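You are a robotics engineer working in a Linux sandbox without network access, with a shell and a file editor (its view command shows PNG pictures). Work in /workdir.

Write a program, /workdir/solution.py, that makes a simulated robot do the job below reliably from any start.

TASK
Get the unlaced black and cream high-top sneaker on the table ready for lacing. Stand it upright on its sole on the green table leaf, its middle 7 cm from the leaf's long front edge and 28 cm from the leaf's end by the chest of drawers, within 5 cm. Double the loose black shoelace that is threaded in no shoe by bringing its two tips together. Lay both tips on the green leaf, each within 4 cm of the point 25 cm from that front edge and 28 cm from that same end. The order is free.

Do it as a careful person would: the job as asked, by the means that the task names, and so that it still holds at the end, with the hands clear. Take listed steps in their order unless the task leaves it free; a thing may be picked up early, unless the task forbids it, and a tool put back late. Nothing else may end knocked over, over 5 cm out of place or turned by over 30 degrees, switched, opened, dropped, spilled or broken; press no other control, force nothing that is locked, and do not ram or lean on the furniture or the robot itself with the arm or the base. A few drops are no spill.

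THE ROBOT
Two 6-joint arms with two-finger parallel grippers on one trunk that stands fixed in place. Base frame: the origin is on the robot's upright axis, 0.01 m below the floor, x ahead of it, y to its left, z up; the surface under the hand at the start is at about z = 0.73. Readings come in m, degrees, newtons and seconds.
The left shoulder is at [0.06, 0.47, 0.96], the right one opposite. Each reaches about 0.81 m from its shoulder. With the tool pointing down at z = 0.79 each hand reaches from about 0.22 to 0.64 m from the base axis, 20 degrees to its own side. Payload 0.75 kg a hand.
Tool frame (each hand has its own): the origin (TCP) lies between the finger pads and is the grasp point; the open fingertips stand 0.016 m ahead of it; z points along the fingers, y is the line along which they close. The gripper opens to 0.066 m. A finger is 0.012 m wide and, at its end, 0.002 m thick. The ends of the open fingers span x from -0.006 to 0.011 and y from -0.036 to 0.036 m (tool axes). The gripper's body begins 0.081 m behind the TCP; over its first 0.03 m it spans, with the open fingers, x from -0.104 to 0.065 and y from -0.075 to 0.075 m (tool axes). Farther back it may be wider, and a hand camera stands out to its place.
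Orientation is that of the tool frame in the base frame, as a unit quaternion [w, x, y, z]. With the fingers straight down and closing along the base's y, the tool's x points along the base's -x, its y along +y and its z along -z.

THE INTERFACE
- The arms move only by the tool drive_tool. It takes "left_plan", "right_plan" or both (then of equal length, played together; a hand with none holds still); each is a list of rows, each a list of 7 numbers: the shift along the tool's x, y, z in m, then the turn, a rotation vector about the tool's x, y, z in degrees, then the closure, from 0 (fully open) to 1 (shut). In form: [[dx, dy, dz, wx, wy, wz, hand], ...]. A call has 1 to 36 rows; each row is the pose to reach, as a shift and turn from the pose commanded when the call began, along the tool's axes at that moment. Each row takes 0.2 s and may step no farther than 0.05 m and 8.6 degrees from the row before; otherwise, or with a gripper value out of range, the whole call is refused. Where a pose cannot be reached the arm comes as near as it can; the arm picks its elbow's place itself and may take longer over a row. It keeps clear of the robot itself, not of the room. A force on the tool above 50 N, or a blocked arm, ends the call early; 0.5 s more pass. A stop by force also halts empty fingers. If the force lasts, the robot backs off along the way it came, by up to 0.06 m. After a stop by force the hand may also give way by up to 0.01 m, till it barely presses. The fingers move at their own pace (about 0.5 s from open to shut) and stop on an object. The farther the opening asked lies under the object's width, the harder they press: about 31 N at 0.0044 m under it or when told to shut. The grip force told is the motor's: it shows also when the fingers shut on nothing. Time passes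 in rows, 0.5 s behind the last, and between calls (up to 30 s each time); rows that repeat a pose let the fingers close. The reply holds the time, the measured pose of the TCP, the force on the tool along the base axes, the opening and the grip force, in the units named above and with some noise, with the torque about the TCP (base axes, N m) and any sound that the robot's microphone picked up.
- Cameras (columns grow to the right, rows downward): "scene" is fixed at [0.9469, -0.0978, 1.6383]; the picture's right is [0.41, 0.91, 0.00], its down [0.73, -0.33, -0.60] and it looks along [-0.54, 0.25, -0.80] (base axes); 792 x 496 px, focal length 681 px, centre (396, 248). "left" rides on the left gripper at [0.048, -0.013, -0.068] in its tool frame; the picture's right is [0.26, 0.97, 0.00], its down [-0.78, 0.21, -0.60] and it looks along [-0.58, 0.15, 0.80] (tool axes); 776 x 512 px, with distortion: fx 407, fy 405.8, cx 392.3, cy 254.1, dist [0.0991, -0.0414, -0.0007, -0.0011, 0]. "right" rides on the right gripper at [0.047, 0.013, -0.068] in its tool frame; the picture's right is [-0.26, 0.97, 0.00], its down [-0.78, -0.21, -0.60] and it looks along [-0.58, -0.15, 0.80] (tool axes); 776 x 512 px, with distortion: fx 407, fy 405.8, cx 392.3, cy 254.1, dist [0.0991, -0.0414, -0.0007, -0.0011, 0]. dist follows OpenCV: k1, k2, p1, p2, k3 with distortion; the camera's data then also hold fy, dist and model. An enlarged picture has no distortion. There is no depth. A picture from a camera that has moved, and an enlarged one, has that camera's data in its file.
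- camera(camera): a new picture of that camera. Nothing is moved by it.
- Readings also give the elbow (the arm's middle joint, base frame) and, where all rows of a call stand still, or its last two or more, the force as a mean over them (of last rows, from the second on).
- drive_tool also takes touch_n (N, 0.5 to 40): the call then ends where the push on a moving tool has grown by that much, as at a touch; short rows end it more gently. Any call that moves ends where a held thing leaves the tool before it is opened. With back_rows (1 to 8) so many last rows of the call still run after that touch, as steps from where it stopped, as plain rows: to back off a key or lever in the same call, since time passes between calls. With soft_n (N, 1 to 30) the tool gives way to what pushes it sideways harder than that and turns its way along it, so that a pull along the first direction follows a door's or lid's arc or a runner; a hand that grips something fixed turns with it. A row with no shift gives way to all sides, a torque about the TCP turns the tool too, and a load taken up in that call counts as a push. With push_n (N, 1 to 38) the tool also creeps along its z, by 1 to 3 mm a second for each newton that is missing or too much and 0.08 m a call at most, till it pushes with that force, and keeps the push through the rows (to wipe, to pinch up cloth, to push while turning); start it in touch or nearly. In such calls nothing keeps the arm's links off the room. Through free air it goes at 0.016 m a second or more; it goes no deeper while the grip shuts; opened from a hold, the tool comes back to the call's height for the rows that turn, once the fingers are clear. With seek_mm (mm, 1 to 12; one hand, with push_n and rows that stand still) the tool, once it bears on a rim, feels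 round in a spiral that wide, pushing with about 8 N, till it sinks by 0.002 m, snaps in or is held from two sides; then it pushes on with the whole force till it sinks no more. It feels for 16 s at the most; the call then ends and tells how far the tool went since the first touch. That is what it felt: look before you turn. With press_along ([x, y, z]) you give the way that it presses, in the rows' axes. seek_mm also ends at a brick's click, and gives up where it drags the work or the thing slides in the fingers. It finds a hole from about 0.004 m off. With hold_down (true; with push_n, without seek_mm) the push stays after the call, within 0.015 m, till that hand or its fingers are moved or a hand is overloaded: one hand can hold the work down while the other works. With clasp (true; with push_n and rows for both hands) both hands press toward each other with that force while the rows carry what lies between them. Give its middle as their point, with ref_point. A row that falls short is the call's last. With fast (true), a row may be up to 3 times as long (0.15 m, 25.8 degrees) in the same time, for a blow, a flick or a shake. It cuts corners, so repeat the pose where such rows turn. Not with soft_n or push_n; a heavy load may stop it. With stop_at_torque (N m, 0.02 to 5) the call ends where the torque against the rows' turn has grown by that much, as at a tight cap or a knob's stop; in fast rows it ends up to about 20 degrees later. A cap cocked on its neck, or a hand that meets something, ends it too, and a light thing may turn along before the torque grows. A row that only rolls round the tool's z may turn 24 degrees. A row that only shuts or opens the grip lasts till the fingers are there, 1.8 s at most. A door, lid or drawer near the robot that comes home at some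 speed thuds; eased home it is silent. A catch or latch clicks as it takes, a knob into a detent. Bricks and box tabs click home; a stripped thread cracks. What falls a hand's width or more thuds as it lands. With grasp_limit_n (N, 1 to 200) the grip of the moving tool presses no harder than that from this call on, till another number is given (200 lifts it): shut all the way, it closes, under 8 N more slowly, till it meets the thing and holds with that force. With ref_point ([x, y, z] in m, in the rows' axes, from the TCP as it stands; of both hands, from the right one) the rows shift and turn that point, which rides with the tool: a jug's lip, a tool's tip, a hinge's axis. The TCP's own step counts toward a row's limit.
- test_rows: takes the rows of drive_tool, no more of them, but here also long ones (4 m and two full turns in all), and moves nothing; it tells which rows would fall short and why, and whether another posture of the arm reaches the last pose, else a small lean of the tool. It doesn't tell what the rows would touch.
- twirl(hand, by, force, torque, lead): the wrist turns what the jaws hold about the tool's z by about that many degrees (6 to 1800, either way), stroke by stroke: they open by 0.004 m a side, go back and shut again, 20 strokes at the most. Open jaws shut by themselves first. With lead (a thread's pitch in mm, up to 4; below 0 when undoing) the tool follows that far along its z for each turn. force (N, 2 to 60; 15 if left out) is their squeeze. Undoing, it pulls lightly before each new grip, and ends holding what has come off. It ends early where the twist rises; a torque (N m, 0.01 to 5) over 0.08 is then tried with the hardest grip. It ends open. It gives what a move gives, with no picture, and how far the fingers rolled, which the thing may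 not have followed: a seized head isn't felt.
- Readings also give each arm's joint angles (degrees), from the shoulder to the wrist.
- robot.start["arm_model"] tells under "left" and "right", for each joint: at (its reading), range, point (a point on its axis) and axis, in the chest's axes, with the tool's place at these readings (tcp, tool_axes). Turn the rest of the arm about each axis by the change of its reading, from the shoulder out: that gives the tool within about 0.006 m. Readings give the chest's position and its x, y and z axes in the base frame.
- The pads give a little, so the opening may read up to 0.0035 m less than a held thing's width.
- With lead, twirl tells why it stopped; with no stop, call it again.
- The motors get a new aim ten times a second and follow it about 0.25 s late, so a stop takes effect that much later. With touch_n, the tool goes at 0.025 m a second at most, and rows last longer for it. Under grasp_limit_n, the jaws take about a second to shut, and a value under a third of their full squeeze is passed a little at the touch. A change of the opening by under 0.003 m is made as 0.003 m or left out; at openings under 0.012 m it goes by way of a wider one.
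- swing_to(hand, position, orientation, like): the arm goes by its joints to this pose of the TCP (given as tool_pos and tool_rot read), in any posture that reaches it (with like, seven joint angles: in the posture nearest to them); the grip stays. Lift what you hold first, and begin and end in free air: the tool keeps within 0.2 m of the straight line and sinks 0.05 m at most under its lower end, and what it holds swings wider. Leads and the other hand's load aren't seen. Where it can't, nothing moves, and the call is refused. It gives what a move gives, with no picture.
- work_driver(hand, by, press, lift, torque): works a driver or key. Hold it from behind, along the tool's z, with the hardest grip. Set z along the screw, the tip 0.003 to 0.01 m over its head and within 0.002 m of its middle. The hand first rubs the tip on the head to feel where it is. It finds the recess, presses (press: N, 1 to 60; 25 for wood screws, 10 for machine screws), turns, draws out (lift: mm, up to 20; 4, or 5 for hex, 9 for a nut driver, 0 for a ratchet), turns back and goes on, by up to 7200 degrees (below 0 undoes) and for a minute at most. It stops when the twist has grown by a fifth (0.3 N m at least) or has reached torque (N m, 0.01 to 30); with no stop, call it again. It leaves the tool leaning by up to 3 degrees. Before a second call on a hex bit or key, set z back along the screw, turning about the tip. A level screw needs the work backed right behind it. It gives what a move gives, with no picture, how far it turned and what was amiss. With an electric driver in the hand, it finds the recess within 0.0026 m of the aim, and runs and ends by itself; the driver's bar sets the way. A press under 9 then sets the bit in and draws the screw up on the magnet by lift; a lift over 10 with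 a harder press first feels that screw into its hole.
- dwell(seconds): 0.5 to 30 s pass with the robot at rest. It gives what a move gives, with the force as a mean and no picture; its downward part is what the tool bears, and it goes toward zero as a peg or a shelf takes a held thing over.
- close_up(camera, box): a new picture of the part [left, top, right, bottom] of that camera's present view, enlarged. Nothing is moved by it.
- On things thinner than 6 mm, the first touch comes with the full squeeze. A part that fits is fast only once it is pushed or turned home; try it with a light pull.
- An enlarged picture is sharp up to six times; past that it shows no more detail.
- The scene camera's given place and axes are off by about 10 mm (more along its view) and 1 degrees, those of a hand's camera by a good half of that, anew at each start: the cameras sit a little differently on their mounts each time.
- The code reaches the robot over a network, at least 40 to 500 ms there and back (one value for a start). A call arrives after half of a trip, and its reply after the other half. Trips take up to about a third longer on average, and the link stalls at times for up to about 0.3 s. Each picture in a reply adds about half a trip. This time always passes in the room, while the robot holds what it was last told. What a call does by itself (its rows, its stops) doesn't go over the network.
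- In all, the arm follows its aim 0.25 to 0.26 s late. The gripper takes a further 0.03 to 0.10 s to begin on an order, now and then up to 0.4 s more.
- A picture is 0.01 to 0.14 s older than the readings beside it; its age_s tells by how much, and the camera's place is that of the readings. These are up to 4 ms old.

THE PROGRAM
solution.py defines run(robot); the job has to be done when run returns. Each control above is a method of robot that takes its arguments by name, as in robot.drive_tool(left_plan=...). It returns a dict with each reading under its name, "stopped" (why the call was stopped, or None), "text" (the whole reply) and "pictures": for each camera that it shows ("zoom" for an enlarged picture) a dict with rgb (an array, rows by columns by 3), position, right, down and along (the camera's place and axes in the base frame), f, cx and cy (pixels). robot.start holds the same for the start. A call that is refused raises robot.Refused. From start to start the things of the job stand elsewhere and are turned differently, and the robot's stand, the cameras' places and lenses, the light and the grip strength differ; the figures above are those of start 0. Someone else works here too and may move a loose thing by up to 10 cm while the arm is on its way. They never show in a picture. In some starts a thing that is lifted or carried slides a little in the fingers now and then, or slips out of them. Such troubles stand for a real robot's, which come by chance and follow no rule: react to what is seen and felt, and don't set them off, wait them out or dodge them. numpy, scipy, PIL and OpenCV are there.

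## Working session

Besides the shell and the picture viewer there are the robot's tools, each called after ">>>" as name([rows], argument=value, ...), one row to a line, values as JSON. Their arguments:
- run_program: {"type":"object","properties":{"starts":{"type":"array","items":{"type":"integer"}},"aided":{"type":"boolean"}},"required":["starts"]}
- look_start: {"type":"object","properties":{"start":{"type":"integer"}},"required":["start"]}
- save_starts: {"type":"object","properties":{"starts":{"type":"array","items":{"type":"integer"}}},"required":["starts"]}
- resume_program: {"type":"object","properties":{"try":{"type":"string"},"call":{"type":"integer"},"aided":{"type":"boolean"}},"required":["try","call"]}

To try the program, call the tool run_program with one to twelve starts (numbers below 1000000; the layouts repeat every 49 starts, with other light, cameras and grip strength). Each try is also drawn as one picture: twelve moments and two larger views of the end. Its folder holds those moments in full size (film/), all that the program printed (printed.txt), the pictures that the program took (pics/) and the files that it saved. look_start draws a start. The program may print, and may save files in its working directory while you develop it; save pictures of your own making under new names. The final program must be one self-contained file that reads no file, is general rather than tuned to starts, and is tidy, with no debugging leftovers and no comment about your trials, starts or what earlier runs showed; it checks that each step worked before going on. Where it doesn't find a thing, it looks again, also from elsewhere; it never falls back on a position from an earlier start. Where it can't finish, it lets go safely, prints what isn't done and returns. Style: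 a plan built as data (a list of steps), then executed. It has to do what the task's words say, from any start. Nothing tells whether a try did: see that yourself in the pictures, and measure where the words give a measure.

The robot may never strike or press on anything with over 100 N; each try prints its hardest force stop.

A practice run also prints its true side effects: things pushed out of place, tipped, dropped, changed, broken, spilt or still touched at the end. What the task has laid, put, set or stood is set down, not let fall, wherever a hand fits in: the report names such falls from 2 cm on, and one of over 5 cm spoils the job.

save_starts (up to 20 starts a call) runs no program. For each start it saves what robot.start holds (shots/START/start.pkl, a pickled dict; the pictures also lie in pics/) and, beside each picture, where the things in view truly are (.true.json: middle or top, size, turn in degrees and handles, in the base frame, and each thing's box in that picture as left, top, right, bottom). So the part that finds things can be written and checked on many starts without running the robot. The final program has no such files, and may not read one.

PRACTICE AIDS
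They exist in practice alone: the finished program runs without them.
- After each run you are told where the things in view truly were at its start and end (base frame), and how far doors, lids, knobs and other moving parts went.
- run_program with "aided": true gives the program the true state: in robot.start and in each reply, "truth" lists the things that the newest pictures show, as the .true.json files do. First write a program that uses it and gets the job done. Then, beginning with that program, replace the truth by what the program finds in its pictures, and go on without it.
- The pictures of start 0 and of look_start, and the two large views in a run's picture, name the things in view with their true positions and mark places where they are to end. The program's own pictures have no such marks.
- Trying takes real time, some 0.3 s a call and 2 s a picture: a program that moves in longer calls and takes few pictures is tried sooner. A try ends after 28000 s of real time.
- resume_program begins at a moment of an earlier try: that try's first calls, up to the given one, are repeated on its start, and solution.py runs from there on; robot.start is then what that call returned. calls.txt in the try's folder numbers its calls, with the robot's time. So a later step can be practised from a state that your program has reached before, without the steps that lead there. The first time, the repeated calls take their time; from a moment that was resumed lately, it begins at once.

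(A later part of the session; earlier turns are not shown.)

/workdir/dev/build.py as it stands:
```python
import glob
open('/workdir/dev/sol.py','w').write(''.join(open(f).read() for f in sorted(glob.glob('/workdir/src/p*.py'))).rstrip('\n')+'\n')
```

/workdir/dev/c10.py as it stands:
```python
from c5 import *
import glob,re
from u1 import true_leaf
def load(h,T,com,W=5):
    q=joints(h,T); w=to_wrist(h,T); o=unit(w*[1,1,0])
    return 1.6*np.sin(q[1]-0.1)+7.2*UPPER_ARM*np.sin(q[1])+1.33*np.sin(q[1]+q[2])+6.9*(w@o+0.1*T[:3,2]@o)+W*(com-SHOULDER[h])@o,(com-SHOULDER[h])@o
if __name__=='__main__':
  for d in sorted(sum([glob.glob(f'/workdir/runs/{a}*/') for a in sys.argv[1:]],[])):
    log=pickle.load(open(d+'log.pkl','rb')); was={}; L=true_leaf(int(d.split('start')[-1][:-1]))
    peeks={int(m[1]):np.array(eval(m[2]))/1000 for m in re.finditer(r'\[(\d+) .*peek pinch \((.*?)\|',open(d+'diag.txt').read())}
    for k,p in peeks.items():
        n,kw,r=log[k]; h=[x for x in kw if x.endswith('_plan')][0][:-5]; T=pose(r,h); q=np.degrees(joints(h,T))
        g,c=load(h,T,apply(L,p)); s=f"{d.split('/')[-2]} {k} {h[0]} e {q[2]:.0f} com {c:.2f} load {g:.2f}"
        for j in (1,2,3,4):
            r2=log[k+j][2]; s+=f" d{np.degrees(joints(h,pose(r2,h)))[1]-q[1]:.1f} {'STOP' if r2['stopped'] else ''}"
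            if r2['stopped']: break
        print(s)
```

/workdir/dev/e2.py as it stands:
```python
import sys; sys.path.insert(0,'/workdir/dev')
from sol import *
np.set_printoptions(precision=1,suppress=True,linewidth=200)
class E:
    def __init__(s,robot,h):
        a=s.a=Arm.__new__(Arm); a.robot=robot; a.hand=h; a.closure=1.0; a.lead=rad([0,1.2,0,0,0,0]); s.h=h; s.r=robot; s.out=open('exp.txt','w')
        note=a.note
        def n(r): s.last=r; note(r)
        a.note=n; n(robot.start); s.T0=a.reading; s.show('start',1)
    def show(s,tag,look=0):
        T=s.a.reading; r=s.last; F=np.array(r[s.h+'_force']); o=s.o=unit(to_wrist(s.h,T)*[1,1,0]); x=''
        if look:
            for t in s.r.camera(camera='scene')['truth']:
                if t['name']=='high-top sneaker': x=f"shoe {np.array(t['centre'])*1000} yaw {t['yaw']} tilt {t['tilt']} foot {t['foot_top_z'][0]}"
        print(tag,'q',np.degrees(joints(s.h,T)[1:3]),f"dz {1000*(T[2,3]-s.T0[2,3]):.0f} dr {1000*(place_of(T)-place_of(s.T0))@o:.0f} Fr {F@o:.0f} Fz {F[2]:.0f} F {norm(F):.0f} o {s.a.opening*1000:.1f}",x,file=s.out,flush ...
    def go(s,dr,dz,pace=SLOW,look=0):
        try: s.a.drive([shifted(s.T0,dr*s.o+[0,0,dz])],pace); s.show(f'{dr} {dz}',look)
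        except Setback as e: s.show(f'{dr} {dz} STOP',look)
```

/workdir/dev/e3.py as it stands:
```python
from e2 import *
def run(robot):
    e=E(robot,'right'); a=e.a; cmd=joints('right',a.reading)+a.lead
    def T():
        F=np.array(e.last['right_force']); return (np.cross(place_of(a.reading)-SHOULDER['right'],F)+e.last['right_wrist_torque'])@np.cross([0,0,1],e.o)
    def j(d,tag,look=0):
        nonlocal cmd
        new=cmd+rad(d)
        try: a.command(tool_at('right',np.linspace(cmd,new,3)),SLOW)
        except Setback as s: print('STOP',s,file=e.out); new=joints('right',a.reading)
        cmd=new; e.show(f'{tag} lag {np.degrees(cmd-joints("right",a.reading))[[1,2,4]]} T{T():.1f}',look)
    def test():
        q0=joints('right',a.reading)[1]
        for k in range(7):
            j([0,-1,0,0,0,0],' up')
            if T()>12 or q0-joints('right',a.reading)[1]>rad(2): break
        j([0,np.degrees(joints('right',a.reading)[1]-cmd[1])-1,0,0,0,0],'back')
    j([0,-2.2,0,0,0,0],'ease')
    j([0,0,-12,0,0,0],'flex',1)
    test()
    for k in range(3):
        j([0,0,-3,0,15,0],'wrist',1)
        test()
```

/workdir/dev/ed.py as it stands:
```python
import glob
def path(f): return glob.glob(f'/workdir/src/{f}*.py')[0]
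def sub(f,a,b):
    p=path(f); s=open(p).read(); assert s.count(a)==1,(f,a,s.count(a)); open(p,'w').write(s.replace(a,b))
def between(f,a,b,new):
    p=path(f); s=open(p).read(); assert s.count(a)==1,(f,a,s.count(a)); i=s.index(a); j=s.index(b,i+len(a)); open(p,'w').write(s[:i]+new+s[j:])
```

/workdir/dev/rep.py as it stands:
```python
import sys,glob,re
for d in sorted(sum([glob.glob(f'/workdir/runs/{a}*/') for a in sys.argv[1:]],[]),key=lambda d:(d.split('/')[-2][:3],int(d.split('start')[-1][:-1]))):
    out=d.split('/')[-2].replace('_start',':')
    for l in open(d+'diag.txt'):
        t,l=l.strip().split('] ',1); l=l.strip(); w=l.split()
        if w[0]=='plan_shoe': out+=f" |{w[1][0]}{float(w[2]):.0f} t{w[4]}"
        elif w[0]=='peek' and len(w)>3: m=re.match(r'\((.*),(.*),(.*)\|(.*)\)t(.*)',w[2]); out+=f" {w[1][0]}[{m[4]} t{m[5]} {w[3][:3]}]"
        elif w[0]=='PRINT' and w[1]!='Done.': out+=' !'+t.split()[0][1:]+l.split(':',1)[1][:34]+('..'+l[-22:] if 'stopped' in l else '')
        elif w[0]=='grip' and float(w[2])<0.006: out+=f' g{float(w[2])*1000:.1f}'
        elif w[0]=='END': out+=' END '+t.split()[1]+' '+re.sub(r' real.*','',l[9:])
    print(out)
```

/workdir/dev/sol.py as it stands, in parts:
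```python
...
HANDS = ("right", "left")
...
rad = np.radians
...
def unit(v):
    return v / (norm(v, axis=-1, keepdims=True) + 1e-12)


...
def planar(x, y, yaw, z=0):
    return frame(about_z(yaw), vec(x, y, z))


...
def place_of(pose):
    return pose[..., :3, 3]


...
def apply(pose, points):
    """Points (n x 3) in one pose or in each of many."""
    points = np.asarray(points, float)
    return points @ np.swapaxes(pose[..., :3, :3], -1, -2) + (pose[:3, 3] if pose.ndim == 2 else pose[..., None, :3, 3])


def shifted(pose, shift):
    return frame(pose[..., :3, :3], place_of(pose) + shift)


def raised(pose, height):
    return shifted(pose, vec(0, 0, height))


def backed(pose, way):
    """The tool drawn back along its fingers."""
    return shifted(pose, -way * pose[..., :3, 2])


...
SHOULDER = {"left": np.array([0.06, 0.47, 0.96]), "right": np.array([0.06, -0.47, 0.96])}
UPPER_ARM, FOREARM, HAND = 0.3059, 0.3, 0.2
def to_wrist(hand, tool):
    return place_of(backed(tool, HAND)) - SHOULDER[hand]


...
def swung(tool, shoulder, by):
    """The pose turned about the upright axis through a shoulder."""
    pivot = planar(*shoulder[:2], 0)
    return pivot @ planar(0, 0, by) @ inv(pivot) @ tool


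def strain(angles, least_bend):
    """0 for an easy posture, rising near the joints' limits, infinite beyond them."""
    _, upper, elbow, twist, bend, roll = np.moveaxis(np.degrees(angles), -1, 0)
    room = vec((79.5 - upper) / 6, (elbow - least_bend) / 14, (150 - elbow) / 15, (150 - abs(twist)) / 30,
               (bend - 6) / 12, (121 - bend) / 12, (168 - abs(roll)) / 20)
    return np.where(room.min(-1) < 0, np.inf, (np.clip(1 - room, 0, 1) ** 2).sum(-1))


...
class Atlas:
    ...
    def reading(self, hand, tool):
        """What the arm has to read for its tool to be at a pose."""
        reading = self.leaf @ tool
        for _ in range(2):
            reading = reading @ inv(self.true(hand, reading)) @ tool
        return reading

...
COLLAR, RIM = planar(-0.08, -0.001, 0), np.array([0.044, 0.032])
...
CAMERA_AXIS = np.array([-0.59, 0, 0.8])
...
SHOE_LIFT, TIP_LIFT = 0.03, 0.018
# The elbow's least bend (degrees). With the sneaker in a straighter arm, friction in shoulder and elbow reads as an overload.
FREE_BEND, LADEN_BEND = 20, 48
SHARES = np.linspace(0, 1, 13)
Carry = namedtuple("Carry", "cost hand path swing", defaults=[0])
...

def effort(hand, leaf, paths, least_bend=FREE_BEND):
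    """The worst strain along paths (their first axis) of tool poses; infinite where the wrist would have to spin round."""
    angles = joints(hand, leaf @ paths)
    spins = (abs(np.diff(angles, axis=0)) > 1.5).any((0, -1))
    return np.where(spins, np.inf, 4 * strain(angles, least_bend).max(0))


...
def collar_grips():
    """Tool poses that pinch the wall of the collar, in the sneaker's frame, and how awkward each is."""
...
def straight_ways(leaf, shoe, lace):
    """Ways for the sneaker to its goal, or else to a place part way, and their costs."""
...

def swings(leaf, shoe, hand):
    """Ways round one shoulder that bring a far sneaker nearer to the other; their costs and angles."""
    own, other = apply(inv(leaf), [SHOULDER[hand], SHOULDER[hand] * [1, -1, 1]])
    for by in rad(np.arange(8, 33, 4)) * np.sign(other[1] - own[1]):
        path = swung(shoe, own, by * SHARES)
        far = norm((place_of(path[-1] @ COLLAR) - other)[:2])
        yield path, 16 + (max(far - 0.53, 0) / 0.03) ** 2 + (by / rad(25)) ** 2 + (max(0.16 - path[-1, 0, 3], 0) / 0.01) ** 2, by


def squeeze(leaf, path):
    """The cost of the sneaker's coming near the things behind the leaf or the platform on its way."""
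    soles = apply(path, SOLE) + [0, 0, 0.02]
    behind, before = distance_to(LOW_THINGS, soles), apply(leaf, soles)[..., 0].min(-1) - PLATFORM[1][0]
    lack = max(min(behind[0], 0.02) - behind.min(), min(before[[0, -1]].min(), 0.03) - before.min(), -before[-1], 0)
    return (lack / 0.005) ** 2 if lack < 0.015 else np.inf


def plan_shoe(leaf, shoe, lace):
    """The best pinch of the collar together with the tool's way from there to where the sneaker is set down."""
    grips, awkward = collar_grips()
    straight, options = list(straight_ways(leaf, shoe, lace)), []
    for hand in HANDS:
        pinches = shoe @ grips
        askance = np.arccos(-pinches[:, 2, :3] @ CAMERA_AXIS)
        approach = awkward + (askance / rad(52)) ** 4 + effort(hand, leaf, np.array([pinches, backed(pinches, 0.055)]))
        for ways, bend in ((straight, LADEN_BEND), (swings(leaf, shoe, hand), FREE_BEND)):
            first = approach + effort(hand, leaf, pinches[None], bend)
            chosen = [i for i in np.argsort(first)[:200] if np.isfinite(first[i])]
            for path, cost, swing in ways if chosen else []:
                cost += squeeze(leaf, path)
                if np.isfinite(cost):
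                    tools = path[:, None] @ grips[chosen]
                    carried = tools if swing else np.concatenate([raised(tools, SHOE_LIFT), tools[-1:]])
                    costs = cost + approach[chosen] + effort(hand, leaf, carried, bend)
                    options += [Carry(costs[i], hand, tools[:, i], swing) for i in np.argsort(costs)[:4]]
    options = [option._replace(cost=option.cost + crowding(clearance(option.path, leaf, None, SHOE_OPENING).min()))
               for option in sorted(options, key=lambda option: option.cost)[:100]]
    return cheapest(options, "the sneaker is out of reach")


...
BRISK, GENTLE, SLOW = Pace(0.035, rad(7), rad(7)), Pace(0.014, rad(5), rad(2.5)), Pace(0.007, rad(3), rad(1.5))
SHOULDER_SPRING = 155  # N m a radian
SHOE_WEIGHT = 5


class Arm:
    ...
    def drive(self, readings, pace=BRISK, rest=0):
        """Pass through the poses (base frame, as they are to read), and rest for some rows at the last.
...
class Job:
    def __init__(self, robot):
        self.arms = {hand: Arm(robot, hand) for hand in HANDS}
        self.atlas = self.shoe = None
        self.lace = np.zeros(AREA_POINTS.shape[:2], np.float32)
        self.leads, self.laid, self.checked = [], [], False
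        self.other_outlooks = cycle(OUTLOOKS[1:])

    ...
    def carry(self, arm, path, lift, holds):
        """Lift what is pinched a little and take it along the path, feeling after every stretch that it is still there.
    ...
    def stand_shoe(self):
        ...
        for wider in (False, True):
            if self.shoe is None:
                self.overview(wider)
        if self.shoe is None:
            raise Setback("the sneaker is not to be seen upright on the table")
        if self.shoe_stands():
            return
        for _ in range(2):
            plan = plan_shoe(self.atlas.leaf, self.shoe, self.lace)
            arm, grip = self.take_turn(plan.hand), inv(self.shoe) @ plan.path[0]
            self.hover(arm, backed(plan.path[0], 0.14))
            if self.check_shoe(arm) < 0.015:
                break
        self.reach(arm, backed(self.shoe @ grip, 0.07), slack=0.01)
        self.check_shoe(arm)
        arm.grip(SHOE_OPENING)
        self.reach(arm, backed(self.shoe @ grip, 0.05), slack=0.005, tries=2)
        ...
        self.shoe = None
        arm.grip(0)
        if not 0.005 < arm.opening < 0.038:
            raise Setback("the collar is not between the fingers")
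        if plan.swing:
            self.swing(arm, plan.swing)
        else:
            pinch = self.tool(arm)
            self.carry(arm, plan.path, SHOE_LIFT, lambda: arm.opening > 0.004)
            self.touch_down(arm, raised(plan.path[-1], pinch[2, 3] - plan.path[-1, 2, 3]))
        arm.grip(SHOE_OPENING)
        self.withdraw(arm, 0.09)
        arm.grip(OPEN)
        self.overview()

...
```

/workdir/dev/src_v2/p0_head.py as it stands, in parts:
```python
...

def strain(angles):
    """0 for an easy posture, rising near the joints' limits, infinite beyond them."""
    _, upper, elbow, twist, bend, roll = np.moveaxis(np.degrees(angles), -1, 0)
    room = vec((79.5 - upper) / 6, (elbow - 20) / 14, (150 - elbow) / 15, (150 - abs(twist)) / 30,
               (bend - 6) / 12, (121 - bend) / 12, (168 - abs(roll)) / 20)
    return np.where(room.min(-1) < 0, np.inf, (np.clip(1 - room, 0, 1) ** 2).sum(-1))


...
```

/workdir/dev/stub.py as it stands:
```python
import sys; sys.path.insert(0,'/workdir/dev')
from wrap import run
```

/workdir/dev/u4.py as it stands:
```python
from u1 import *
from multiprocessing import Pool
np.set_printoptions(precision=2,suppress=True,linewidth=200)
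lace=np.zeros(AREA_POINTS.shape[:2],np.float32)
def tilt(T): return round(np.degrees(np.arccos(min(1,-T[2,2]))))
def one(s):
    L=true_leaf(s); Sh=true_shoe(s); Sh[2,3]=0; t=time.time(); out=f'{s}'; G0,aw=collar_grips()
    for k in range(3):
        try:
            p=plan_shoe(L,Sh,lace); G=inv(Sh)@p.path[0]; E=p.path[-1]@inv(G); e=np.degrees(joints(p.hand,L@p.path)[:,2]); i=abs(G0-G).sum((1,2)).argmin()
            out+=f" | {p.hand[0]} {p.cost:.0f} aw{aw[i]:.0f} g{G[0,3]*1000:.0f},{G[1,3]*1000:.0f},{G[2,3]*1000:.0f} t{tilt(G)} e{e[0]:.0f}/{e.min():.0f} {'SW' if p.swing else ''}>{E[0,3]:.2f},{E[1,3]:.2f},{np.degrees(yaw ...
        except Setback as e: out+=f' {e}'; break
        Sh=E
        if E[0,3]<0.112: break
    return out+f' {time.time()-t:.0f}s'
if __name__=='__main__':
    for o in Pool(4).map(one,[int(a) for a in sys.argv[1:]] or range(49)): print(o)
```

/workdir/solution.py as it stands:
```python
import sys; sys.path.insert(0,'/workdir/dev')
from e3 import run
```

```bash
cd /workdir/dev; cp -r ../src src_v3; python3 - <<'E'
from ed import *
sub('p0','def strain(angles, least_bend):','def strain(angles):')
sub('p0','(elbow - least_bend) / 14','(elbow - 20) / 14')
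sub('p4','''# The elbow's least bend (degrees). With the sneaker in a straighter arm, friction in shoulder and elbow reads as an overload.
FREE_BEND, LADEN_BEND = 20, 48
''','''SHOE_WEIGHT = 5  # N
SHOULDER_STRENGTH = 10.2  # N m
''')
sub('p4','def effort(hand, leaf, paths, least_bend=FREE_BEND):','def effort(hand, leaf, paths):')
sub('p4','''4 * strain(angles, least_bend).max(0))
''','''4 * strain(angles).max(0))


def overload(hand, leaf, tools, shoes, strength):
    """The cost of asking a shoulder to raise more than its strength: the arm itself and the sneaker in its hand."""
    load = sum(weight * norm((place_of(leaf @ poses) - SHOULDER[hand])[..., :2], axis=-1)
               for weight, poses in ((11.5, backed(tools, HAND)), (3.5, tools), (SHOE_WEIGHT, shoes)))
    return (np.maximum(load - strength, 0) / 0.25) ** 2
''')
between('p4','def swings(','def squeeze(','''def swings(leaf, shoe, hand, other, strength):
    """Ways round one shoulder, which it need not raise for, that bring a far sneaker nearer to the other; their costs and angles."""
    for by in rad(np.arange(8, 41, 4)) * np.sign(SHOULDER[other][1]):
        path = swung(shoe, apply(inv(leaf), SHOULDER[hand]), by * SHARES)
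        cost = overload(other, leaf, path[-1] @ COLLAR, path[-1], strength) + (max(0.13 - path[-1, 0, 3], 0) / 0.01) ** 2
        yield path, 5 + cost + (by / rad(25)) ** 2, by


''')
between('p4','def plan_shoe(','    options = [option._replace','''def plan_shoe(leaf, shoe, lace, strength):
    """The best pinch of the collar together with the tool's way from there to where the sneaker is set down."""
    grips, awkward = collar_grips()
    straight, options = list(straight_ways(leaf, shoe, lace)), []
    for hand, other in (HANDS, HANDS[::-1]):
        pinches = shoe @ grips
        askance = np.arccos(-pinches[:, 2, :3] @ CAMERA_AXIS)
        approach = awkward + (askance / rad(52)) ** 4 + effort(hand, leaf, np.array([pinches, backed(pinches, 0.055)]))
        chosen = [i for i in np.argsort(approach)[:200] if np.isfinite(approach[i])]
        for path, cost, swing in straight + list(swings(leaf, shoe, hand, other, strength)) if chosen else []:
            cost += squeeze(leaf, path)
            if np.isfinite(cost):
                tools = path[:, None] @ grips[chosen]
                costs = cost + approach[chosen]
                if not swing:
                    costs += effort(hand, leaf, np.concatenate([raised(tools, SHOE_LIFT), tools[-1:]]))
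                    costs += overload(hand, leaf, tools, path[:, None], strength).max(0)
                options += [Carry(costs[i], hand, tools[:, i], swing) for i in np.argsort(costs)[:4]]
''')
sub('p5','SHOE_WEIGHT = 5\n','')
sub('p6','plan_shoe(self.atlas.leaf, self.shoe, self.lace)','plan_shoe(self.atlas.leaf, self.shoe, self.lace, self.strength)')
sub('p6','''        self.other_outlooks =''','''        self.strength = SHOULDER_STRENGTH
        self.other_outlooks =''')
sub('p6','''            self.carry(arm, plan.path, SHOE_LIFT, lambda: arm.opening > 0.004)
''','''            try:
                self.carry(arm, plan.path, SHOE_LIFT, lambda: arm.opening > 0.004)
            except Setback:
                self.strength -= 0.5 * (arm.opening > 0.004)
                raise
''')
E
python3 build.py; sed -i 's/plan_shoe(L,Sh,lace)/plan_shoe(L,Sh,lace,SHOULDER_STRENGTH)/; s/ e{e\[0\]:.0f}\/{e.min():.0f}/ e{e[0]:.0f}\/{e.min():.0f} L{np.sqrt(overload(p.hand,L,p.path[0],Sh,0))*0.25:.1f}/' u4.py; OMP_NUM_THREADS=1 timeout 550 python3 u4.py
```

```text
0 | l 1 aw0 g-126,2,113 t5 e70/70 L10.2 >0.07,0.28,-90 by-78 1s
1 | r 14 aw5 g-93,30,125 t36 e30/30 L12.2 SW>0.12,0.36,-161 by24 | l 1 aw0 g-92,-34,121 t8 e65/65 L10.0 >0.07,0.28,-90 by71 2s
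2 | r 10 aw4 g-90,30,124 t30 e66/61 L10.6 >0.07,0.28,90 by-93 1s
3 | r 1 aw0 g-126,2,113 t5 e80/80 L9.5 >0.09,0.28,90 by2 1s
4 | r 5 aw3 g-123,-6,113 t18 e72/72 L10.5 >0.07,0.28,90 by-7 1s
5 | l 10 aw4 g-90,-32,124 t30 e34/34 L12.0 SW>0.16,0.16,171 by-16 | r 1 aw0 g-126,-4,113 t5 e64/64 L10.0 >0.08,0.28,90 by-81 2s
6 | r 9 aw3 g-88,-32,123 t24 e31/31 L12.0 SW>0.24,0.32,-75 by20 | l 2 aw0 g-126,2,113 t5 e82/82 L9.5 >0.09,0.28,-82 by-7 2s
7 | r 16 aw9 g-88,-32,134 t42 e28/28 L12.5 SW>0.16,0.32,-88 by24 | l 0 aw0 g-126,2,113 t5 e80/80 L9.5 >0.07,0.28,-90 by-2 1s
8 | r 6 aw0 g-126,-1,113 t8 e46/46 L11.5 SW>0.15,0.38,105 by20 | l 3 aw1 g-71,33,121 t13 e78/60 L9.3 >0.07,0.28,90 by-15 2s
9 | r 8 aw2 g-96,-30,122 t18 e33/33 L11.9 SW>0.24,0.25,-41 by16 | l 1 aw0 g-126,2,113 t5 e77/77 L9.8 >0.07,0.28,-90 by-49 2s
10 | l 8 aw3 g-123,4,113 t18 e35/35 L12.3 SW>0.19,0.08,-115 by-16 | r 3 aw1 g-71,-35,121 t5 e70/55 L9.4 >0.08,0.28,90 by-155 3s
11 | r 25 aw16 g-90,29,135 t49 e22/22 L12.8 SW>0.15,0.37,-156 by20 | l 1 aw0 g-126,2,113 t5 e67/67 L9.8 >0.07,0.28,-90 by66 2s
12 | l 10 aw3 g-106,-25,120 t18 e35/35 L11.9 SW>0.13,0.17,-148 by-20 | r 2 aw1 g-68,32,121 t8 e63/60 L10.0 >0.07,0.28,90 by-122 2s
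13 | r 6 aw0 g-126,2,113 t5 e47/47 L11.5 SW>0.14,0.39,83 by24 | l 3 aw0 g-92,32,121 t8 e69/69 L9.7 >0.07,0.28,-90 by-173 2s
14 | l 6 aw0 g-126,2,113 t5 e52/52 L11.2 SW>0.17,0.15,-35 by-20 | r 2 aw0 g-126,5,114 t8 e66/66 L10.2 >0.07,0.28,90 by125 3s
15 | r 8 aw3 g-72,30,123 t24 e65/65 L10.7 >0.07,0.28,90 by2 1s
16 | r 7 aw2 g-87,-35,122 t19 e34/34 L12.4 SW>0.22,0.32,38 by12 | l 1 aw0 g-92,-34,121 t8 e65/64 L10.0 >0.07,0.28,90 by52 3s
17 | l 16 aw8 g-84,32,126 t42 e31/31 L12.3 SW>0.16,0.26,62 by-24 | r 1 aw0 g-92,32,121 t8 e69/69 L10.1 >0.07,0.28,90 by28 2s
18 | r 14 aw5 g-115,17,118 t18 e28/28 L12.2 SW>0.12,0.44,149 by24 | l 2 aw0 g-83,-35,122 t5 e56/56 L10.2 >0.07,0.28,-90 by121 2s
19 | l 17 aw10 g-100,28,134 t42 e27/27 L12.5 SW>0.19,0.13,69 by-20 | r 1 aw0 g-126,-1,113 t8 e83/70 L9.4 >0.07,0.28,90 by21 3s
20 | l 14 aw6 g-81,-33,125 t36 e27/27 L12.3 SW>0.17,0.18,122 by-20 | r 0 aw0 g-126,-4,113 t5 e68/68 L10.0 >0.07,0.28,90 by-32 1s
21 | l 6 aw3 g-123,4,113 t18 e72/72 L10.5 >0.09,0.28,-86 by-2 1s
22 | r 13 aw6 g-125,-5,123 t24 e30/30 L12.4 SW>0.15,0.41,129 by24 | l 2 aw0 g-95,-34,121 t5 e61/55 L9.8 >0.07,0.28,-90 by141 2s
23 | r 9 aw3 g-97,27,120 t18 e29/29 L12.7 SW>0.23,0.39,65 by12 | l 1 aw1 g-68,32,121 t8 e69/63 L9.8 >0.07,0.28,90 by25 3s
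24 | r 7 aw0 g-126,2,113 t5 e41/41 L11.6 SW>0.14,0.43,118 by28 | l 4 aw1 g-86,-35,123 t8 e61/55 L10.0 >0.08,0.28,-90 by152 2s
25 | r 6 aw0 g-126,-1,113 t8 e39/39 L11.8 SW>0.13,0.40,125 by20 | l 3 aw0 g-83,33,122 t5 e63/57 L9.8 >0.07,0.28,-90 by145 2s
26 | r 8 aw2 g-99,-33,123 t24 e32/32 L11.9 SW>0.25,0.29,-71 by16 | l 1 aw0 g-126,2,113 t5 e76/76 L9.9 >0.09,0.28,-86 by-15 1s
27 | l 7 aw1 g-89,-35,121 t13 e33/33 L12.1 SW>0.21,0.08,-87 by-16 | r 4 aw1 g-74,-35,123 t8 e57/57 L10.1 >0.07,0.28,90 by177 1s
28 | r 10 aw3 g-64,28,122 t18 e27/27 L12.3 SW>0.17,0.40,127 by24 | l 3 aw0 g-126,2,113 t5 e53/51 L10.3 >0.07,0.28,-90 by143 2s
29 | l 16 aw10 g-100,28,134 t42 e30/30 L12.4 SW>0.24,0.18,61 by-20 | r 0 aw0 g-126,2,113 t5 e82/82 L9.5 >0.07,0.28,90 by29 3s
30 | r 11 aw6 g-81,31,125 t36 e36/36 L12.1 SW>0.17,0.34,-133 by16 | l 0 aw0 g-126,2,113 t5 e68/68 L10.0 >0.07,0.28,-90 by43 3s
31 | r 6 aw0 g-126,2,113 t5 e49/49 L11.3 SW>0.17,0.39,24 by24 | l 1 aw0 g-126,-4,113 t5 e66/66 L10.2 >0.07,0.28,-90 by-114 3s
32 | l 9 aw1 g-126,7,114 t13 e34/34 L11.9 SW>0.12,0.11,-142 by-24 | r 3 aw0 g-95,32,121 t5 e50/50 L10.4 >0.07,0.28,90 by-128 2s
33 | l 7 aw2 g-87,33,122 t19 e32/32 L12.4 SW>0.21,0.14,-44 by-12 | r 2 aw0 g-126,2,113 t5 e62/62 L10.3 >0.07,0.28,90 by134 3s
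34 | r 0 aw0 g-126,2,113 t5 e84/84 L9.3 >0.07,0.28,90 by40 1s
35 | l 13 aw2 g-104,-26,120 t12 e32/32 L11.9 SW>0.11,0.12,-155 by-28 1s
36 | r 17 aw9 g-77,31,134 t42 e24/24 L12.6 SW>0.14,0.37,-129 by20 | l 0 aw0 g-126,2,113 t5 e76/76 L9.4 >0.07,0.28,-90 by39 1s
37 | r 8 aw1 g-97,-33,122 t19 e40/40 L11.5 SW>0.13,0.33,-56 by32 | l 0 aw0 g-126,2,113 t5 e86/80 L9.2 >0.07,0.28,-90 by-34 1s
38 | r 8 aw0 g-126,-1,113 t8 e41/41 L11.7 SW>0.12,0.41,118 by32 | l 3 aw0 g-83,-35,122 t5 e59/54 L10.0 >0.07,0.28,-90 by152 1s
39 | l 12 aw0 g-126,-1,113 t8 e42/42 L11.7 SW>0.11,0.13,-99 by-28 1s
40 | r 8 aw0 g-126,-1,113 t8 e37/37 L11.8 SW>0.14,0.39,119 by28 | l 4 aw3 g-77,30,122 t24 e81/66 L9.5 >0.07,0.28,90 by-29 2s
41 | r 8 aw3 g-123,-6,113 t18 e36/36 L12.3 SW>0.22,0.40,109 by16 | l 4 aw1 g-71,33,121 t5 e62/58 L9.9 >0.09,0.28,-90 by161 1s
42 | r 7 aw1 g-89,33,121 t13 e30/30 L12.3 SW>0.18,0.42,85 by16 | l 2 aw1 g-85,33,122 t19 e81/62 L9.3 >0.07,0.28,90 by5 1s
43 | l 6 aw0 g-126,2,113 t5 e49/49 L11.3 SW>0.15,0.11,-112 by-24 | l 6 aw3 g-123,4,113 t18 e71/71 L10.6 >0.09,0.28,-90 by22 2s
44 | r 5 aw3 g-123,-6,113 t18 e73/73 L10.5 >0.07,0.28,90 by3 1s
45 | r 6 aw0 g-126,2,113 t5 e44/44 L11.5 SW>0.18,0.33,101 by20 | l 3 aw0 g-92,-34,121 t8 e62/59 L10.0 >0.09,0.28,82 by-19 1s
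46 | l 9 aw0 g-126,5,114 t8 e34/34 L11.8 SW>0.12,0.12,-137 by-32 | r 3 aw0 g-126,-4,113 t5 e52/52 L10.3 >0.07,0.28,90 by-133 1s
47 | r 7 aw0 g-126,-1,113 t8 e41/41 L11.7 SW>0.15,0.46,127 by28 | l 5 aw1 g-71,33,121 t5 e61/51 L9.9 >0.09,0.28,-86 by147 1s
48 | r 11 aw4 g-90,30,124 t30 e27/27 L12.2 SW>0.13,0.36,-166 by20 | l 1 aw0 g-126,2,113 t5 e58/58 L10.3 >0.07,0.28,-90 by76 2s
```

```bash
cd /workdir; cp dev/stub.py solution.py
```

```text
(no output)
```

>>> run_program(starts=[1,48,18,28,10,41,24,35], aided=true)

```text
start 1: the program ran to its end; ended at 333 s after 168 calls; force stops 0; side effects: none; picture: runs/023_start1/film.png
truly, at the start (base frame, m): high-top sneaker middle [0.56, -0.091, 0.792], turned 172.0 degrees; table front leaf top [0.407, 0.32, 0.717], turned -93.0 degrees; lace tip middle [0.468, 0.153, 0.718], turned -178.0 degrees; lace tip middle [0.43, -0.234, 0.718], turned 157.0 degrees; left-foot high-top tongue middle [0.556, -0.091, 0.805], turned to -0.6 degrees (shut -14.0, open 5.0); shoelace middle [0.694, 0.045, 0.718]; brass wire brush middle [0.691, 0.308, 0.721], turned 5.0 degrees; brass wire brush middle [0.689, 0.326, 0.73], turned 8.0 degrees; steel wire brush middle [0.692, 0.342, 0.721], turned 7.0 degrees; scrubbing brush middle [0.69, 0.369, 0.734], turned 6.0 degrees
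truly, at the end (base frame, m): high-top sneaker middle [0.33, 0.008, 0.792], turned -90.0 degrees; table front leaf top [0.407, 0.32, 0.717], turned -93.0 degrees; lace tip middle [0.497, 0.004, 0.718], turned -124.0 degrees; lace tip middle [0.478, -0.003, 0.718], turned 74.0 degrees
truly, parts that move: left-foot high-top tongue turns from -14 (shut) to 5 (open) degrees: -0.6 at the start, -2.5 to -0.6 on the way, -2.5 at the end
Done.

start 48: the program ran to its end; ended at 1107 s after 466 calls; force stops 0; side effects: none; picture: runs/023_start48/film.png
truly, at the start (base frame, m): high-top sneaker middle [0.512, -0.044, 0.794], turned 176.0 degrees; table front leaf top [0.348, 0.325, 0.718], turned -88.0 degrees; lace tip middle [0.51, 0.149, 0.72], turned 134.0 degrees; lace tip middle [0.507, -0.166, 0.72], turned -2.0 degrees; left-foot high-top tongue middle [0.508, -0.043, 0.807], turned to -0.6 degrees (shut -14.0, open 5.0); shoelace middle [0.683, 0.087, 0.72]; brass wire brush middle [0.632, 0.339, 0.723], turned 10.0 degrees; brass wire brush middle [0.628, 0.357, 0.732], turned 13.0 degrees; steel wire brush middle [0.629, 0.373, 0.723], turned 12.0 degrees; scrubbing brush middle [0.625, 0.399, 0.736], turned 11.0 degrees; toothbrush middle [0.601, 0.445, 0.757], turned 12.0 degrees; shoe wax tin middle [0.765, 0.045, 0.727], turned -78.0 degrees
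truly, at the end (base frame, m): high-top sneaker middle [0.287, 0.004, 0.794], turned -90.0 degrees; table front leaf top [0.348, 0.325, 0.718], turned -88.0 degrees; lace tip middle [0.463, 0.015, 0.72], turned -176.0 degrees; lace tip middle [0.474, -0.008, 0.72], turned -114.0 degrees
truly, parts that move: left-foot high-top tongue turns from -14 (shut) to 5 (open) degrees: -0.6 at the start, -2 to -0.6 on the way, -2 at the end; small spray bottle trigger turns from 0 (shut) to 20 (open) degrees: -0 at the start, -0 to -0 on the way, -0 at the end
lay the other tip beside it: no further lace tip is to be se
lay the other tip beside it: no further lace tip is to be se
lay one lace tip at its place: the aglet is not between the 
lay the other tip beside it: no further lace tip is to be se
lay the other tip beside it: no further lace tip is to be se
lay the other tip beside it: no further lace tip is to be se
lay the other tip beside it: no further lace tip is to be se
Not done: lay the other tip beside it; see that everything i

start 18: the program ran to its end; ended at 321 s after 161 calls; force stops 0; side effects: none; picture: runs/023_start18/film.png
truly, at the start (base frame, m): high-top sneaker middle [0.558, -0.047, 0.803], turned 120.0 degrees; table front leaf top [0.391, 0.273, 0.728], turned -95.0 degrees; lace tip middle [0.488, 0.167, 0.729], turned -171.0 degrees; lace tip middle [0.421, -0.208, 0.729], turned -149.0 degrees; left-foot high-top tongue middle [0.556, -0.044, 0.816], turned to -0.6 degrees (shut -14.0, open 5.0); shoelace middle [0.695, 0.01, 0.729]
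truly, at the end (base frame, m): high-top sneaker middle [0.282, -0.027, 0.803], turned -97.0 degrees; table front leaf top [0.391, 0.273, 0.728], turned -95.0 degrees; lace tip middle [0.47, -0.042, 0.729], turned -125.0 degrees; lace tip middle [0.46, -0.062, 0.729], turned 143.0 degrees
truly, parts that move: left-foot high-top tongue turns from -14 (shut) to 5 (open) degrees: -0.6 at the start, -2.8 to -0.6 on the way, -2.8 at the end
Done.

start 28: the program ran to its end; ended at 358 s after 193 calls; force stops 0; side effects: none; picture: runs/023_start28/film.png
truly, at the start (base frame, m): high-top sneaker middle [0.561, -0.023, 0.796], turned 108.0 degrees; table front leaf top [0.294, 0.339, 0.72], turned -85.0 degrees; lace tip middle [0.406, 0.227, 0.722], turned -43.0 degrees; lace tip middle [0.497, -0.179, 0.722], turned 11.0 degrees; left-foot high-top tongue middle [0.559, -0.019, 0.809], turned to -0.6 degrees (shut -14.0, open 5.0); shoelace middle [0.63, 0.147, 0.729]; tin lid middle [0.729, -0.002, 0.726], turned -85.0 degrees; tin lid middle [0.766, -0.136, 0.735], turned -105.0 degrees; shoe wax tin middle [0.766, -0.136, 0.729], turned -105.0 degrees
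truly, at the end (base frame, m): high-top sneaker middle [0.259, 0.019, 0.798], turned -92.0 degrees; table front leaf top [0.294, 0.339, 0.72], turned -85.0 degrees; lace tip middle [0.43, 0.053, 0.722], turned -26.0 degrees; lace tip middle [0.421, 0.024, 0.722], turned 170.0 degrees
truly, parts that move: left-foot high-top tongue turns from -14 (shut) to 5 (open) degrees: -0.6 at the start, -2.2 to -0.6 on the way, -2.2 at the end
Done.

start 10: the program ran to its end; ended at 302 s after 159 calls; force stops 0; side effects: none; picture: runs/023_start10/film.png
truly, at the start (base frame, m): high-top sneaker middle [0.521, -0.06, 0.789], turned -98.0 degrees; table front leaf top [0.311, 0.351, 0.713], turned -89.0 degrees; lace tip middle [0.421, 0.285, 0.715], turned -36.0 degrees; lace tip middle [0.38, -0.174, 0.715], turned -169.0 degrees; left-foot high-top tongue middle [0.52, -0.064, 0.802], turned to -0.6 degrees (shut -14.0, open 5.0); shoelace middle [0.611, 0.144, 0.715]; brass wire brush middle [0.595, 0.36, 0.718], turned 9.0 degrees; brass wire brush middle [0.591, 0.378, 0.727], turned 12.0 degrees; steel wire brush middle [0.593, 0.394, 0.718], turned 11.0 degrees; scrubbing brush middle [0.59, 0.42, 0.731], turned 10.0 degrees; toothbrush middle [0.566, 0.466, 0.752], turned 11.0 degrees; shoe wax tin middle [0.724, 0.064, 0.722], turned -79.0 degrees; tin lid middle [0.749, -0.155, 0.728], turned -109.0 degrees; shoe wax tin middle [0.749, -0.155, 0.722], turned -109.0 degrees
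truly, at the end (base frame, m): high-top sneaker middle [0.242, 0.026, 0.789], turned 103.0 degrees; lace tip middle [0.43, 0.058, 0.715], turned -23.0 degrees; lace tip middle [0.428, 0.043, 0.715], turned 106.0 degrees
truly, parts that move: left-foot high-top tongue turns from -14 (shut) to 5 (open) degrees: -0.6 at the start, -1 to -0.6 on the way, -1 at the end
Done.

start 41: the program ran to its end; ended at 320 s after 172 calls; force stops 0; side effects: none; picture: runs/023_start41/film.png
truly, at the start (base frame, m): high-top sneaker middle [0.533, 0.041, 0.801], turned 97.0 degrees; table front leaf top [0.285, 0.347, 0.726], turned -86.0 degrees; lace tip middle [0.332, 0.28, 0.727], turned -38.0 degrees; lace tip middle [0.468, -0.173, 0.727], turned 39.0 degrees; left-foot high-top tongue middle [0.533, 0.044, 0.814], turned to -0.6 degrees (shut -14.0, open 5.0); shoelace middle [0.613, 0.139, 0.727]; brass wire brush middle [0.569, 0.369, 0.73], turned 12.0 degrees; brass wire brush middle [0.564, 0.387, 0.739], turned 15.0 degrees; steel wire brush middle [0.565, 0.403, 0.73], turned 14.0 degrees; scrubbing brush middle [0.56, 0.429, 0.743], turned 13.0 degrees; toothbrush middle [0.534, 0.474, 0.764], turned 14.0 degrees; plastic tub middle [0.557, 0.514, 0.748], turned -82.0 degrees; shoe wax tin middle [0.711, 0.08, 0.734], turned -76.0 degrees
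truly, at the end (base frame, m): high-top sneaker middle [0.25, 0.024, 0.801], turned 94.0 degrees; table front leaf top [0.285, 0.347, 0.726], turned -86.0 degrees; lace tip middle [0.41, 0.05, 0.727], turned -25.0 degrees; lace tip middle [0.406, 0.023, 0.727], turned -88.0 degrees
truly, parts that move: left-foot high-top tongue turns from -14 (shut) to 5 (open) degrees: -0.6 at the start, -2.1 to -0.6 on the way, -2.1 at the end
Done.

start 24: the program ran to its end; ended at 648 s after 327 calls; force stops 0; side effects: none; picture: runs/023_start24/film.png
truly, at the start (base frame, m): high-top sneaker middle [0.562, -0.083, 0.803], turned 84.0 degrees; table front leaf top [0.352, 0.274, 0.728], turned -96.0 degrees; lace tip middle [0.449, 0.208, 0.729], turned -101.0 degrees; lace tip middle [0.424, -0.262, 0.729], turned -69.0 degrees; left-foot high-top tongue middle [0.563, -0.079, 0.816], turned to -0.6 degrees (shut -14.0, open 5.0)
truly, at the end (base frame, m): high-top sneaker middle [0.243, -0.024, 0.803], turned -98.0 degrees; table front leaf top [0.352, 0.274, 0.728], turned -96.0 degrees; lace tip middle [0.422, -0.061, 0.729], turned -71.0 degrees; lace tip middle [0.429, -0.068, 0.729], turned -79.0 degrees
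truly, parts that move: left-foot high-top tongue turns from -14 (shut) to 5 (open) degrees: -0.6 at the start, -1.8 to -0.6 on the way, -1.8 at the end
lay the other tip beside it: a lace tip is out of reach
lay the other tip beside it: a lace tip is out of reach
lay the other tip beside it: a lace tip is out of reach
lay the other tip beside it: no further lace tip is to be se
stand the sneaker at its place: the sneaker is not where it 
Not done: lay the other tip beside it; see that everything i

start 35: the program ran to its end; ended at 416 s after 216 calls; force stops 1, the hardest at 50 N; side effects: none; picture: runs/023_start35/film.png
truly, at the start (base frame, m): high-top sneaker middle [0.554, 0.085, 0.804], turned -126.0 degrees; table front leaf top [0.348, 0.38, 0.729], turned -89.0 degrees; lace tip middle [0.41, 0.224, 0.73], turned -170.0 degrees; lace tip middle [0.433, -0.096, 0.73], turned -150.0 degrees; left-foot high-top tongue middle [0.552, 0.082, 0.817], turned to -0.6 degrees (shut -14.0, open 5.0); shoelace middle [0.664, 0.144, 0.73]; brass wire brush middle [0.632, 0.384, 0.733], turned 9.0 degrees; brass wire brush middle [0.628, 0.402, 0.742], turned 11.0 degrees; steel wire brush middle [0.63, 0.418, 0.733], turned 10.0 degrees; scrubbing brush middle [0.627, 0.445, 0.746], turned 10.0 degrees; toothbrush middle [0.604, 0.491, 0.767], turned 10.0 degrees
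truly, at the end (base frame, m): high-top sneaker middle [0.288, 0.058, 0.804], turned 87.0 degrees; table front leaf top [0.348, 0.38, 0.729], turned -89.0 degrees; lace tip middle [0.437, 0.078, 0.73], turned -144.0 degrees; lace tip middle [0.451, 0.056, 0.73], turned 143.0 degrees; left-foot high-top tongue middle [0.288, 0.062, 0.816], turned to -1.5 degrees (shut -14.0, open 5.0)
truly, parts that move: left-foot high-top tongue turns from -14 (shut) to 5 (open) degrees: -0.6 at the start, -1.5 to -0.6 on the way, -1.5 at the end
lay one lace tip at its place: the right hand was stopped: s
Done.
```

```bash
cd /workdir/dev; python3 rep.py 023; python3 c10.py 023
```

```text
023:1 |r14 t36 p[169 t1 o16] f[169 t1 o16] f[-168 t13 o14] |l1 t8 p[-176 t1 o10] c[-87 t3 o9.] g1.8 g1.6 END 333s (89,282,75|-87)t0 tips (256,287,1|-121) (238,279,1|77)
023:10 |l8 t18 p[-99 t1 o27] f[-100 t0 o27] f[-116 t2 o26] |r3 t5 p[-114 t2 o13] c[103 t2 o11] g2.0 g1.7 END 302s (75,274,76|102)t0 tips (264,302,2|-24) (262,288,2|105)
023:18 |r14 t24 p[130 t1 o20] f[122 t15 o13] f[144 t22 o12] |l4 t13 p[117 t0 o14] c[-92 t0 o15] g2.2 g1.9 END 321s (68,289,75|-92)t0 tips (256,291,1|-120) (248,270,1|148)
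023:24 |r7 t5 p[88 t1 o25] f[88 t0 o25] f[117 t1 o24] |l5 t13 p[112 t0 o13] c[-95 t7 o12] g2.0 !115 a lace tip is out of reach g2.0 !171 a lace tip is out of reach g2.2 g4.3 !260 a lace tip is out of reach !306 no further lace tip is to be seen |l34 t42 !311 the sneaker is not where it was !321 lay the other tip beside it; see  END 648s (73,290,75|-92)t0 tips (255,272,1|-65) (262,265,1|-73)
023:28 |r9 t18 p[91 t3 o12] f[93 t4 o11] f[117 t6 o11] |l4 t5 p[108 t4 o10] c[-99 t6 o10] |l4 t5 p[-104 t3 o26] c[-95 t3 o26] g1.8 g2.0 END 357s (87,282,78|-97)t1 tips (261,301,2|-31) (249,273,2|165)
023_start1 26 r e 28 com 0.64 load 12.42 d0.4  d0.3  d-0.1  d-0.2 
023_start1 60 l e 61 com 0.48 load 10.09 d-2.1  d-3.2  d-3.8  d-5.0 
023_start10 27 l e 35 com 0.70 load 12.38 d-0.1  d0.1  d0.3  d0.4 
023_start10 59 r e 65 com 0.42 load 9.58 d-2.1  d-3.2  d1.0  d4.4 
023_start18 27 r e 16 com 0.65 load 12.41 d-0.6  d-0.8  d-0.9  d-0.4 
023_start18 61 l e 59 com 0.47 load 10.24 d-2.3  d-2.8  d-4.0  d-4.5 
023_start24 26 r e 40 com 0.62 load 11.55 d0.3  d0.3  d0.3  d0.2 
023_start24 58 l e 69 com 0.45 load 9.59 d-2.1  d-3.6  d0.6  d2.8 
023_start28 24 r e 27 com 0.68 load 12.39 d-0.1  d-0.2  d-0.2  d-0.1 
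023_start28 52 l e 59 com 0.45 load 9.97 d-2.7  d-3.1  d0.2  d0.8 
023_start28 90 l e 96 com 0.48 load 8.09 d-1.9  d-3.3  d-4.3  d-4.4 
023_start35 27 l e 29 com 0.62 load 11.98 d0.5  d0.6  d0.7  d0.6 
023_start35 59 r e 58 com 0.45 load 10.00 d-2.1  d-3.0  d-1.7  d-0.9 
023_start41 28 r e 36 com 0.69 load 12.28 d0.5  d1.1  d1.2  d1.0 
023_start41 59 l e 75 com 0.45 load 9.46 d-2.2  d-3.3  d-3.4  d-3.3 
023_start48 26 r e 34 com 0.64 load 12.25 d-0.2  d-0.1  d0.1  d-0.0 
023_start48 56 l e 56 com 0.46 load 10.25 d-2.1  d-3.2  d-4.6  d-6.9 Traceback (most recent call last):
  File "/workdir/dev/rep.py", line 9, in <module>
    elif w[0]=='grip' and float(w[2])<0.006: out+=f' g{float(w[2])*1000:.1f}'
                          ~~~~~^^^^^^
ValueError: could not convert string to float: 'the'
```

```bash
cd /workdir/dev; sed -i "s/elif w\[0\]=='grip' and float/elif w[0]=='grip' and w[1]!='SETBACK' and float/" rep.py; python3 rep.py 023 | tail -3; grep "grip left" ../runs/023_start48/diag.txt | head -1; sed -n 57,62p ../runs/023_start48/calls.txt; cat > e4.py <<'E'
from e2 import *
def run(robot):
    h='left'; e=E(robot,h); a=e.a
    def load():
        t=[t for t in robot.camera(camera='scene')['truth'] if t['name']=='high-top sneaker'][0]
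        return np.sqrt(overload(h,np.eye(4),a.reading,planar(*t['centre'][:2],0),0))*0.25,t['tilt'],t['foot_top_z'][0]
    def lift(d):
        outward = unit(to_wrist(h, a.reading)); top = shifted(a.reading, d * (np.array([0, 0, 1]) - outward[2] * outward))
        for _ in range(3):
            if top[2, 3] - a.reading[2, 3] > 0.2 * d: a.drive([top], SLOW)
    lift(0.04)
    for k in range(12):
        try:
            a.drive([shifted(e.T0,0.007*k*e.o+[0,0,0.035])],SLOW); print(load(),file=e.out); lift(0.02); e.show('lifted')
        except Setback as s: e.show('STOP'); break
E
cat > ../solution.py <<'E'
import sys; sys.path.insert(0,'/workdir/dev')
from e4 import run
E
```

```text
023:35 |l11 t12 p[-128 t0 o17] f[-126 t4 o14] f[-154 t6 o14] |r2 t5 p[-165 t6 o10] c[86 t5 o10] !99 the right hand was stopped: stopp..: the force on the too g2.0 g2.0 g2.0 END 416s (84,277,75|86)t0 tips (234,294,1|-145) (247,272,1|142)
023:41 |r8 t18 p[93 t1 o28] f[92 t3 o27] f[109 t3 o27] |l4 t19 p[108 t0 o14] c[90 t10 o14] g1.8 g1.8 END 320s (93,278,75|90)t0 tips (254,293,1|-29) (248,266,1|-92)
023:48 |r11 t36 p[165 t1 o16] f[164 t2 o16] f[-175 t2 o16] |l1 t5 p[-178 t2 o24] c[-91 t2 o24] g1.6 !167 no further lace tip is to be seen !211 no further lace tip is to be seen g1.6 g0.0 !273 the aglet is not between the fing g1.6 !351 no further lace tip is to be seen !384 no further lace tip is to be seen !424 no further lace tip is to be seen !457 no further lace tip is to be seen !460 lay the other tip beside it; see  END 1106s (78,279,76|-92)t0 tips (254,284,2|-178) (264,260,2|-116)
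[56 125s p12] grip left 0.0248 (262,385,112|93) [ 8. -6. 11.]
57 122.3 s drive_tool
58 123.5 s drive_tool
59 125.0 s drive_tool
60 125.1 s camera
61 127.1 s drive_tool
62 128.2 s drive_tool
```

>>> resume_program(try="023_start48", call=59, aided=true)

```text
start 48: the program ran to its end; ended at 164 s after 34 calls; force stops 1, the hardest at 50 N; side effects: hightop is still touched; picture: runs/024_start48/film.png
truly, at the start (base frame, m): high-top sneaker middle [0.512, -0.044, 0.794], turned 176.0 degrees; table front leaf top [0.348, 0.325, 0.718], turned -88.0 degrees; lace tip middle [0.51, 0.149, 0.72], turned 134.0 degrees; lace tip middle [0.507, -0.166, 0.72], turned -2.0 degrees; left-foot high-top tongue middle [0.508, -0.043, 0.807], turned to -0.6 degrees (shut -14.0, open 5.0); shoelace middle [0.683, 0.087, 0.72]; brass wire brush middle [0.632, 0.339, 0.723], turned 10.0 degrees; brass wire brush middle [0.628, 0.357, 0.732], turned 13.0 degrees; steel wire brush middle [0.629, 0.373, 0.723], turned 12.0 degrees; scrubbing brush middle [0.625, 0.399, 0.736], turned 11.0 degrees; toothbrush middle [0.601, 0.445, 0.757], turned 12.0 degrees; shoe wax tin middle [0.765, 0.045, 0.727], turned -78.0 degrees
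truly, at the end (base frame, m): high-top sneaker middle [0.39, 0.062, 0.843], turned -174.0 degrees; table front leaf top [0.348, 0.325, 0.718], turned -88.0 degrees; lace tip middle [0.51, 0.148, 0.72], turned 133.0 degrees; lace tip middle [0.507, -0.166, 0.72], turned -2.0 degrees; left-foot high-top tongue middle [0.388, 0.061, 0.855], turned to -1.9 degrees (shut -14.0, open 5.0); shoelace middle [0.683, 0.087, 0.72]; shoe wax tin middle [0.765, 0.045, 0.727], turned -78.0 degrees; tin lid middle [0.765, -0.038, 0.724], turned -88.0 degrees; brass wire brush middle [0.632, 0.339, 0.723], turned 10.0 degrees; brass wire brush middle [0.628, 0.357, 0.732], turned 13.0 degrees; steel wire brush middle [0.629, 0.373, 0.723], turned 12.0 degrees; scrubbing brush middle [0.625, 0.399, 0.736], turned 11.0 degrees; toothbrush middle [0.601, 0.445, 0.757], turned 12.0 degrees; plastic tub middle [0.624, 0.484, 0.741], turned -84.0 degrees
truly, parts that move: left-foot high-top tongue turns from -14 (shut) to 5 (open) degrees: -0.6 at the start, -1.9 to -0.6 on the way, -1.9 at the end
```

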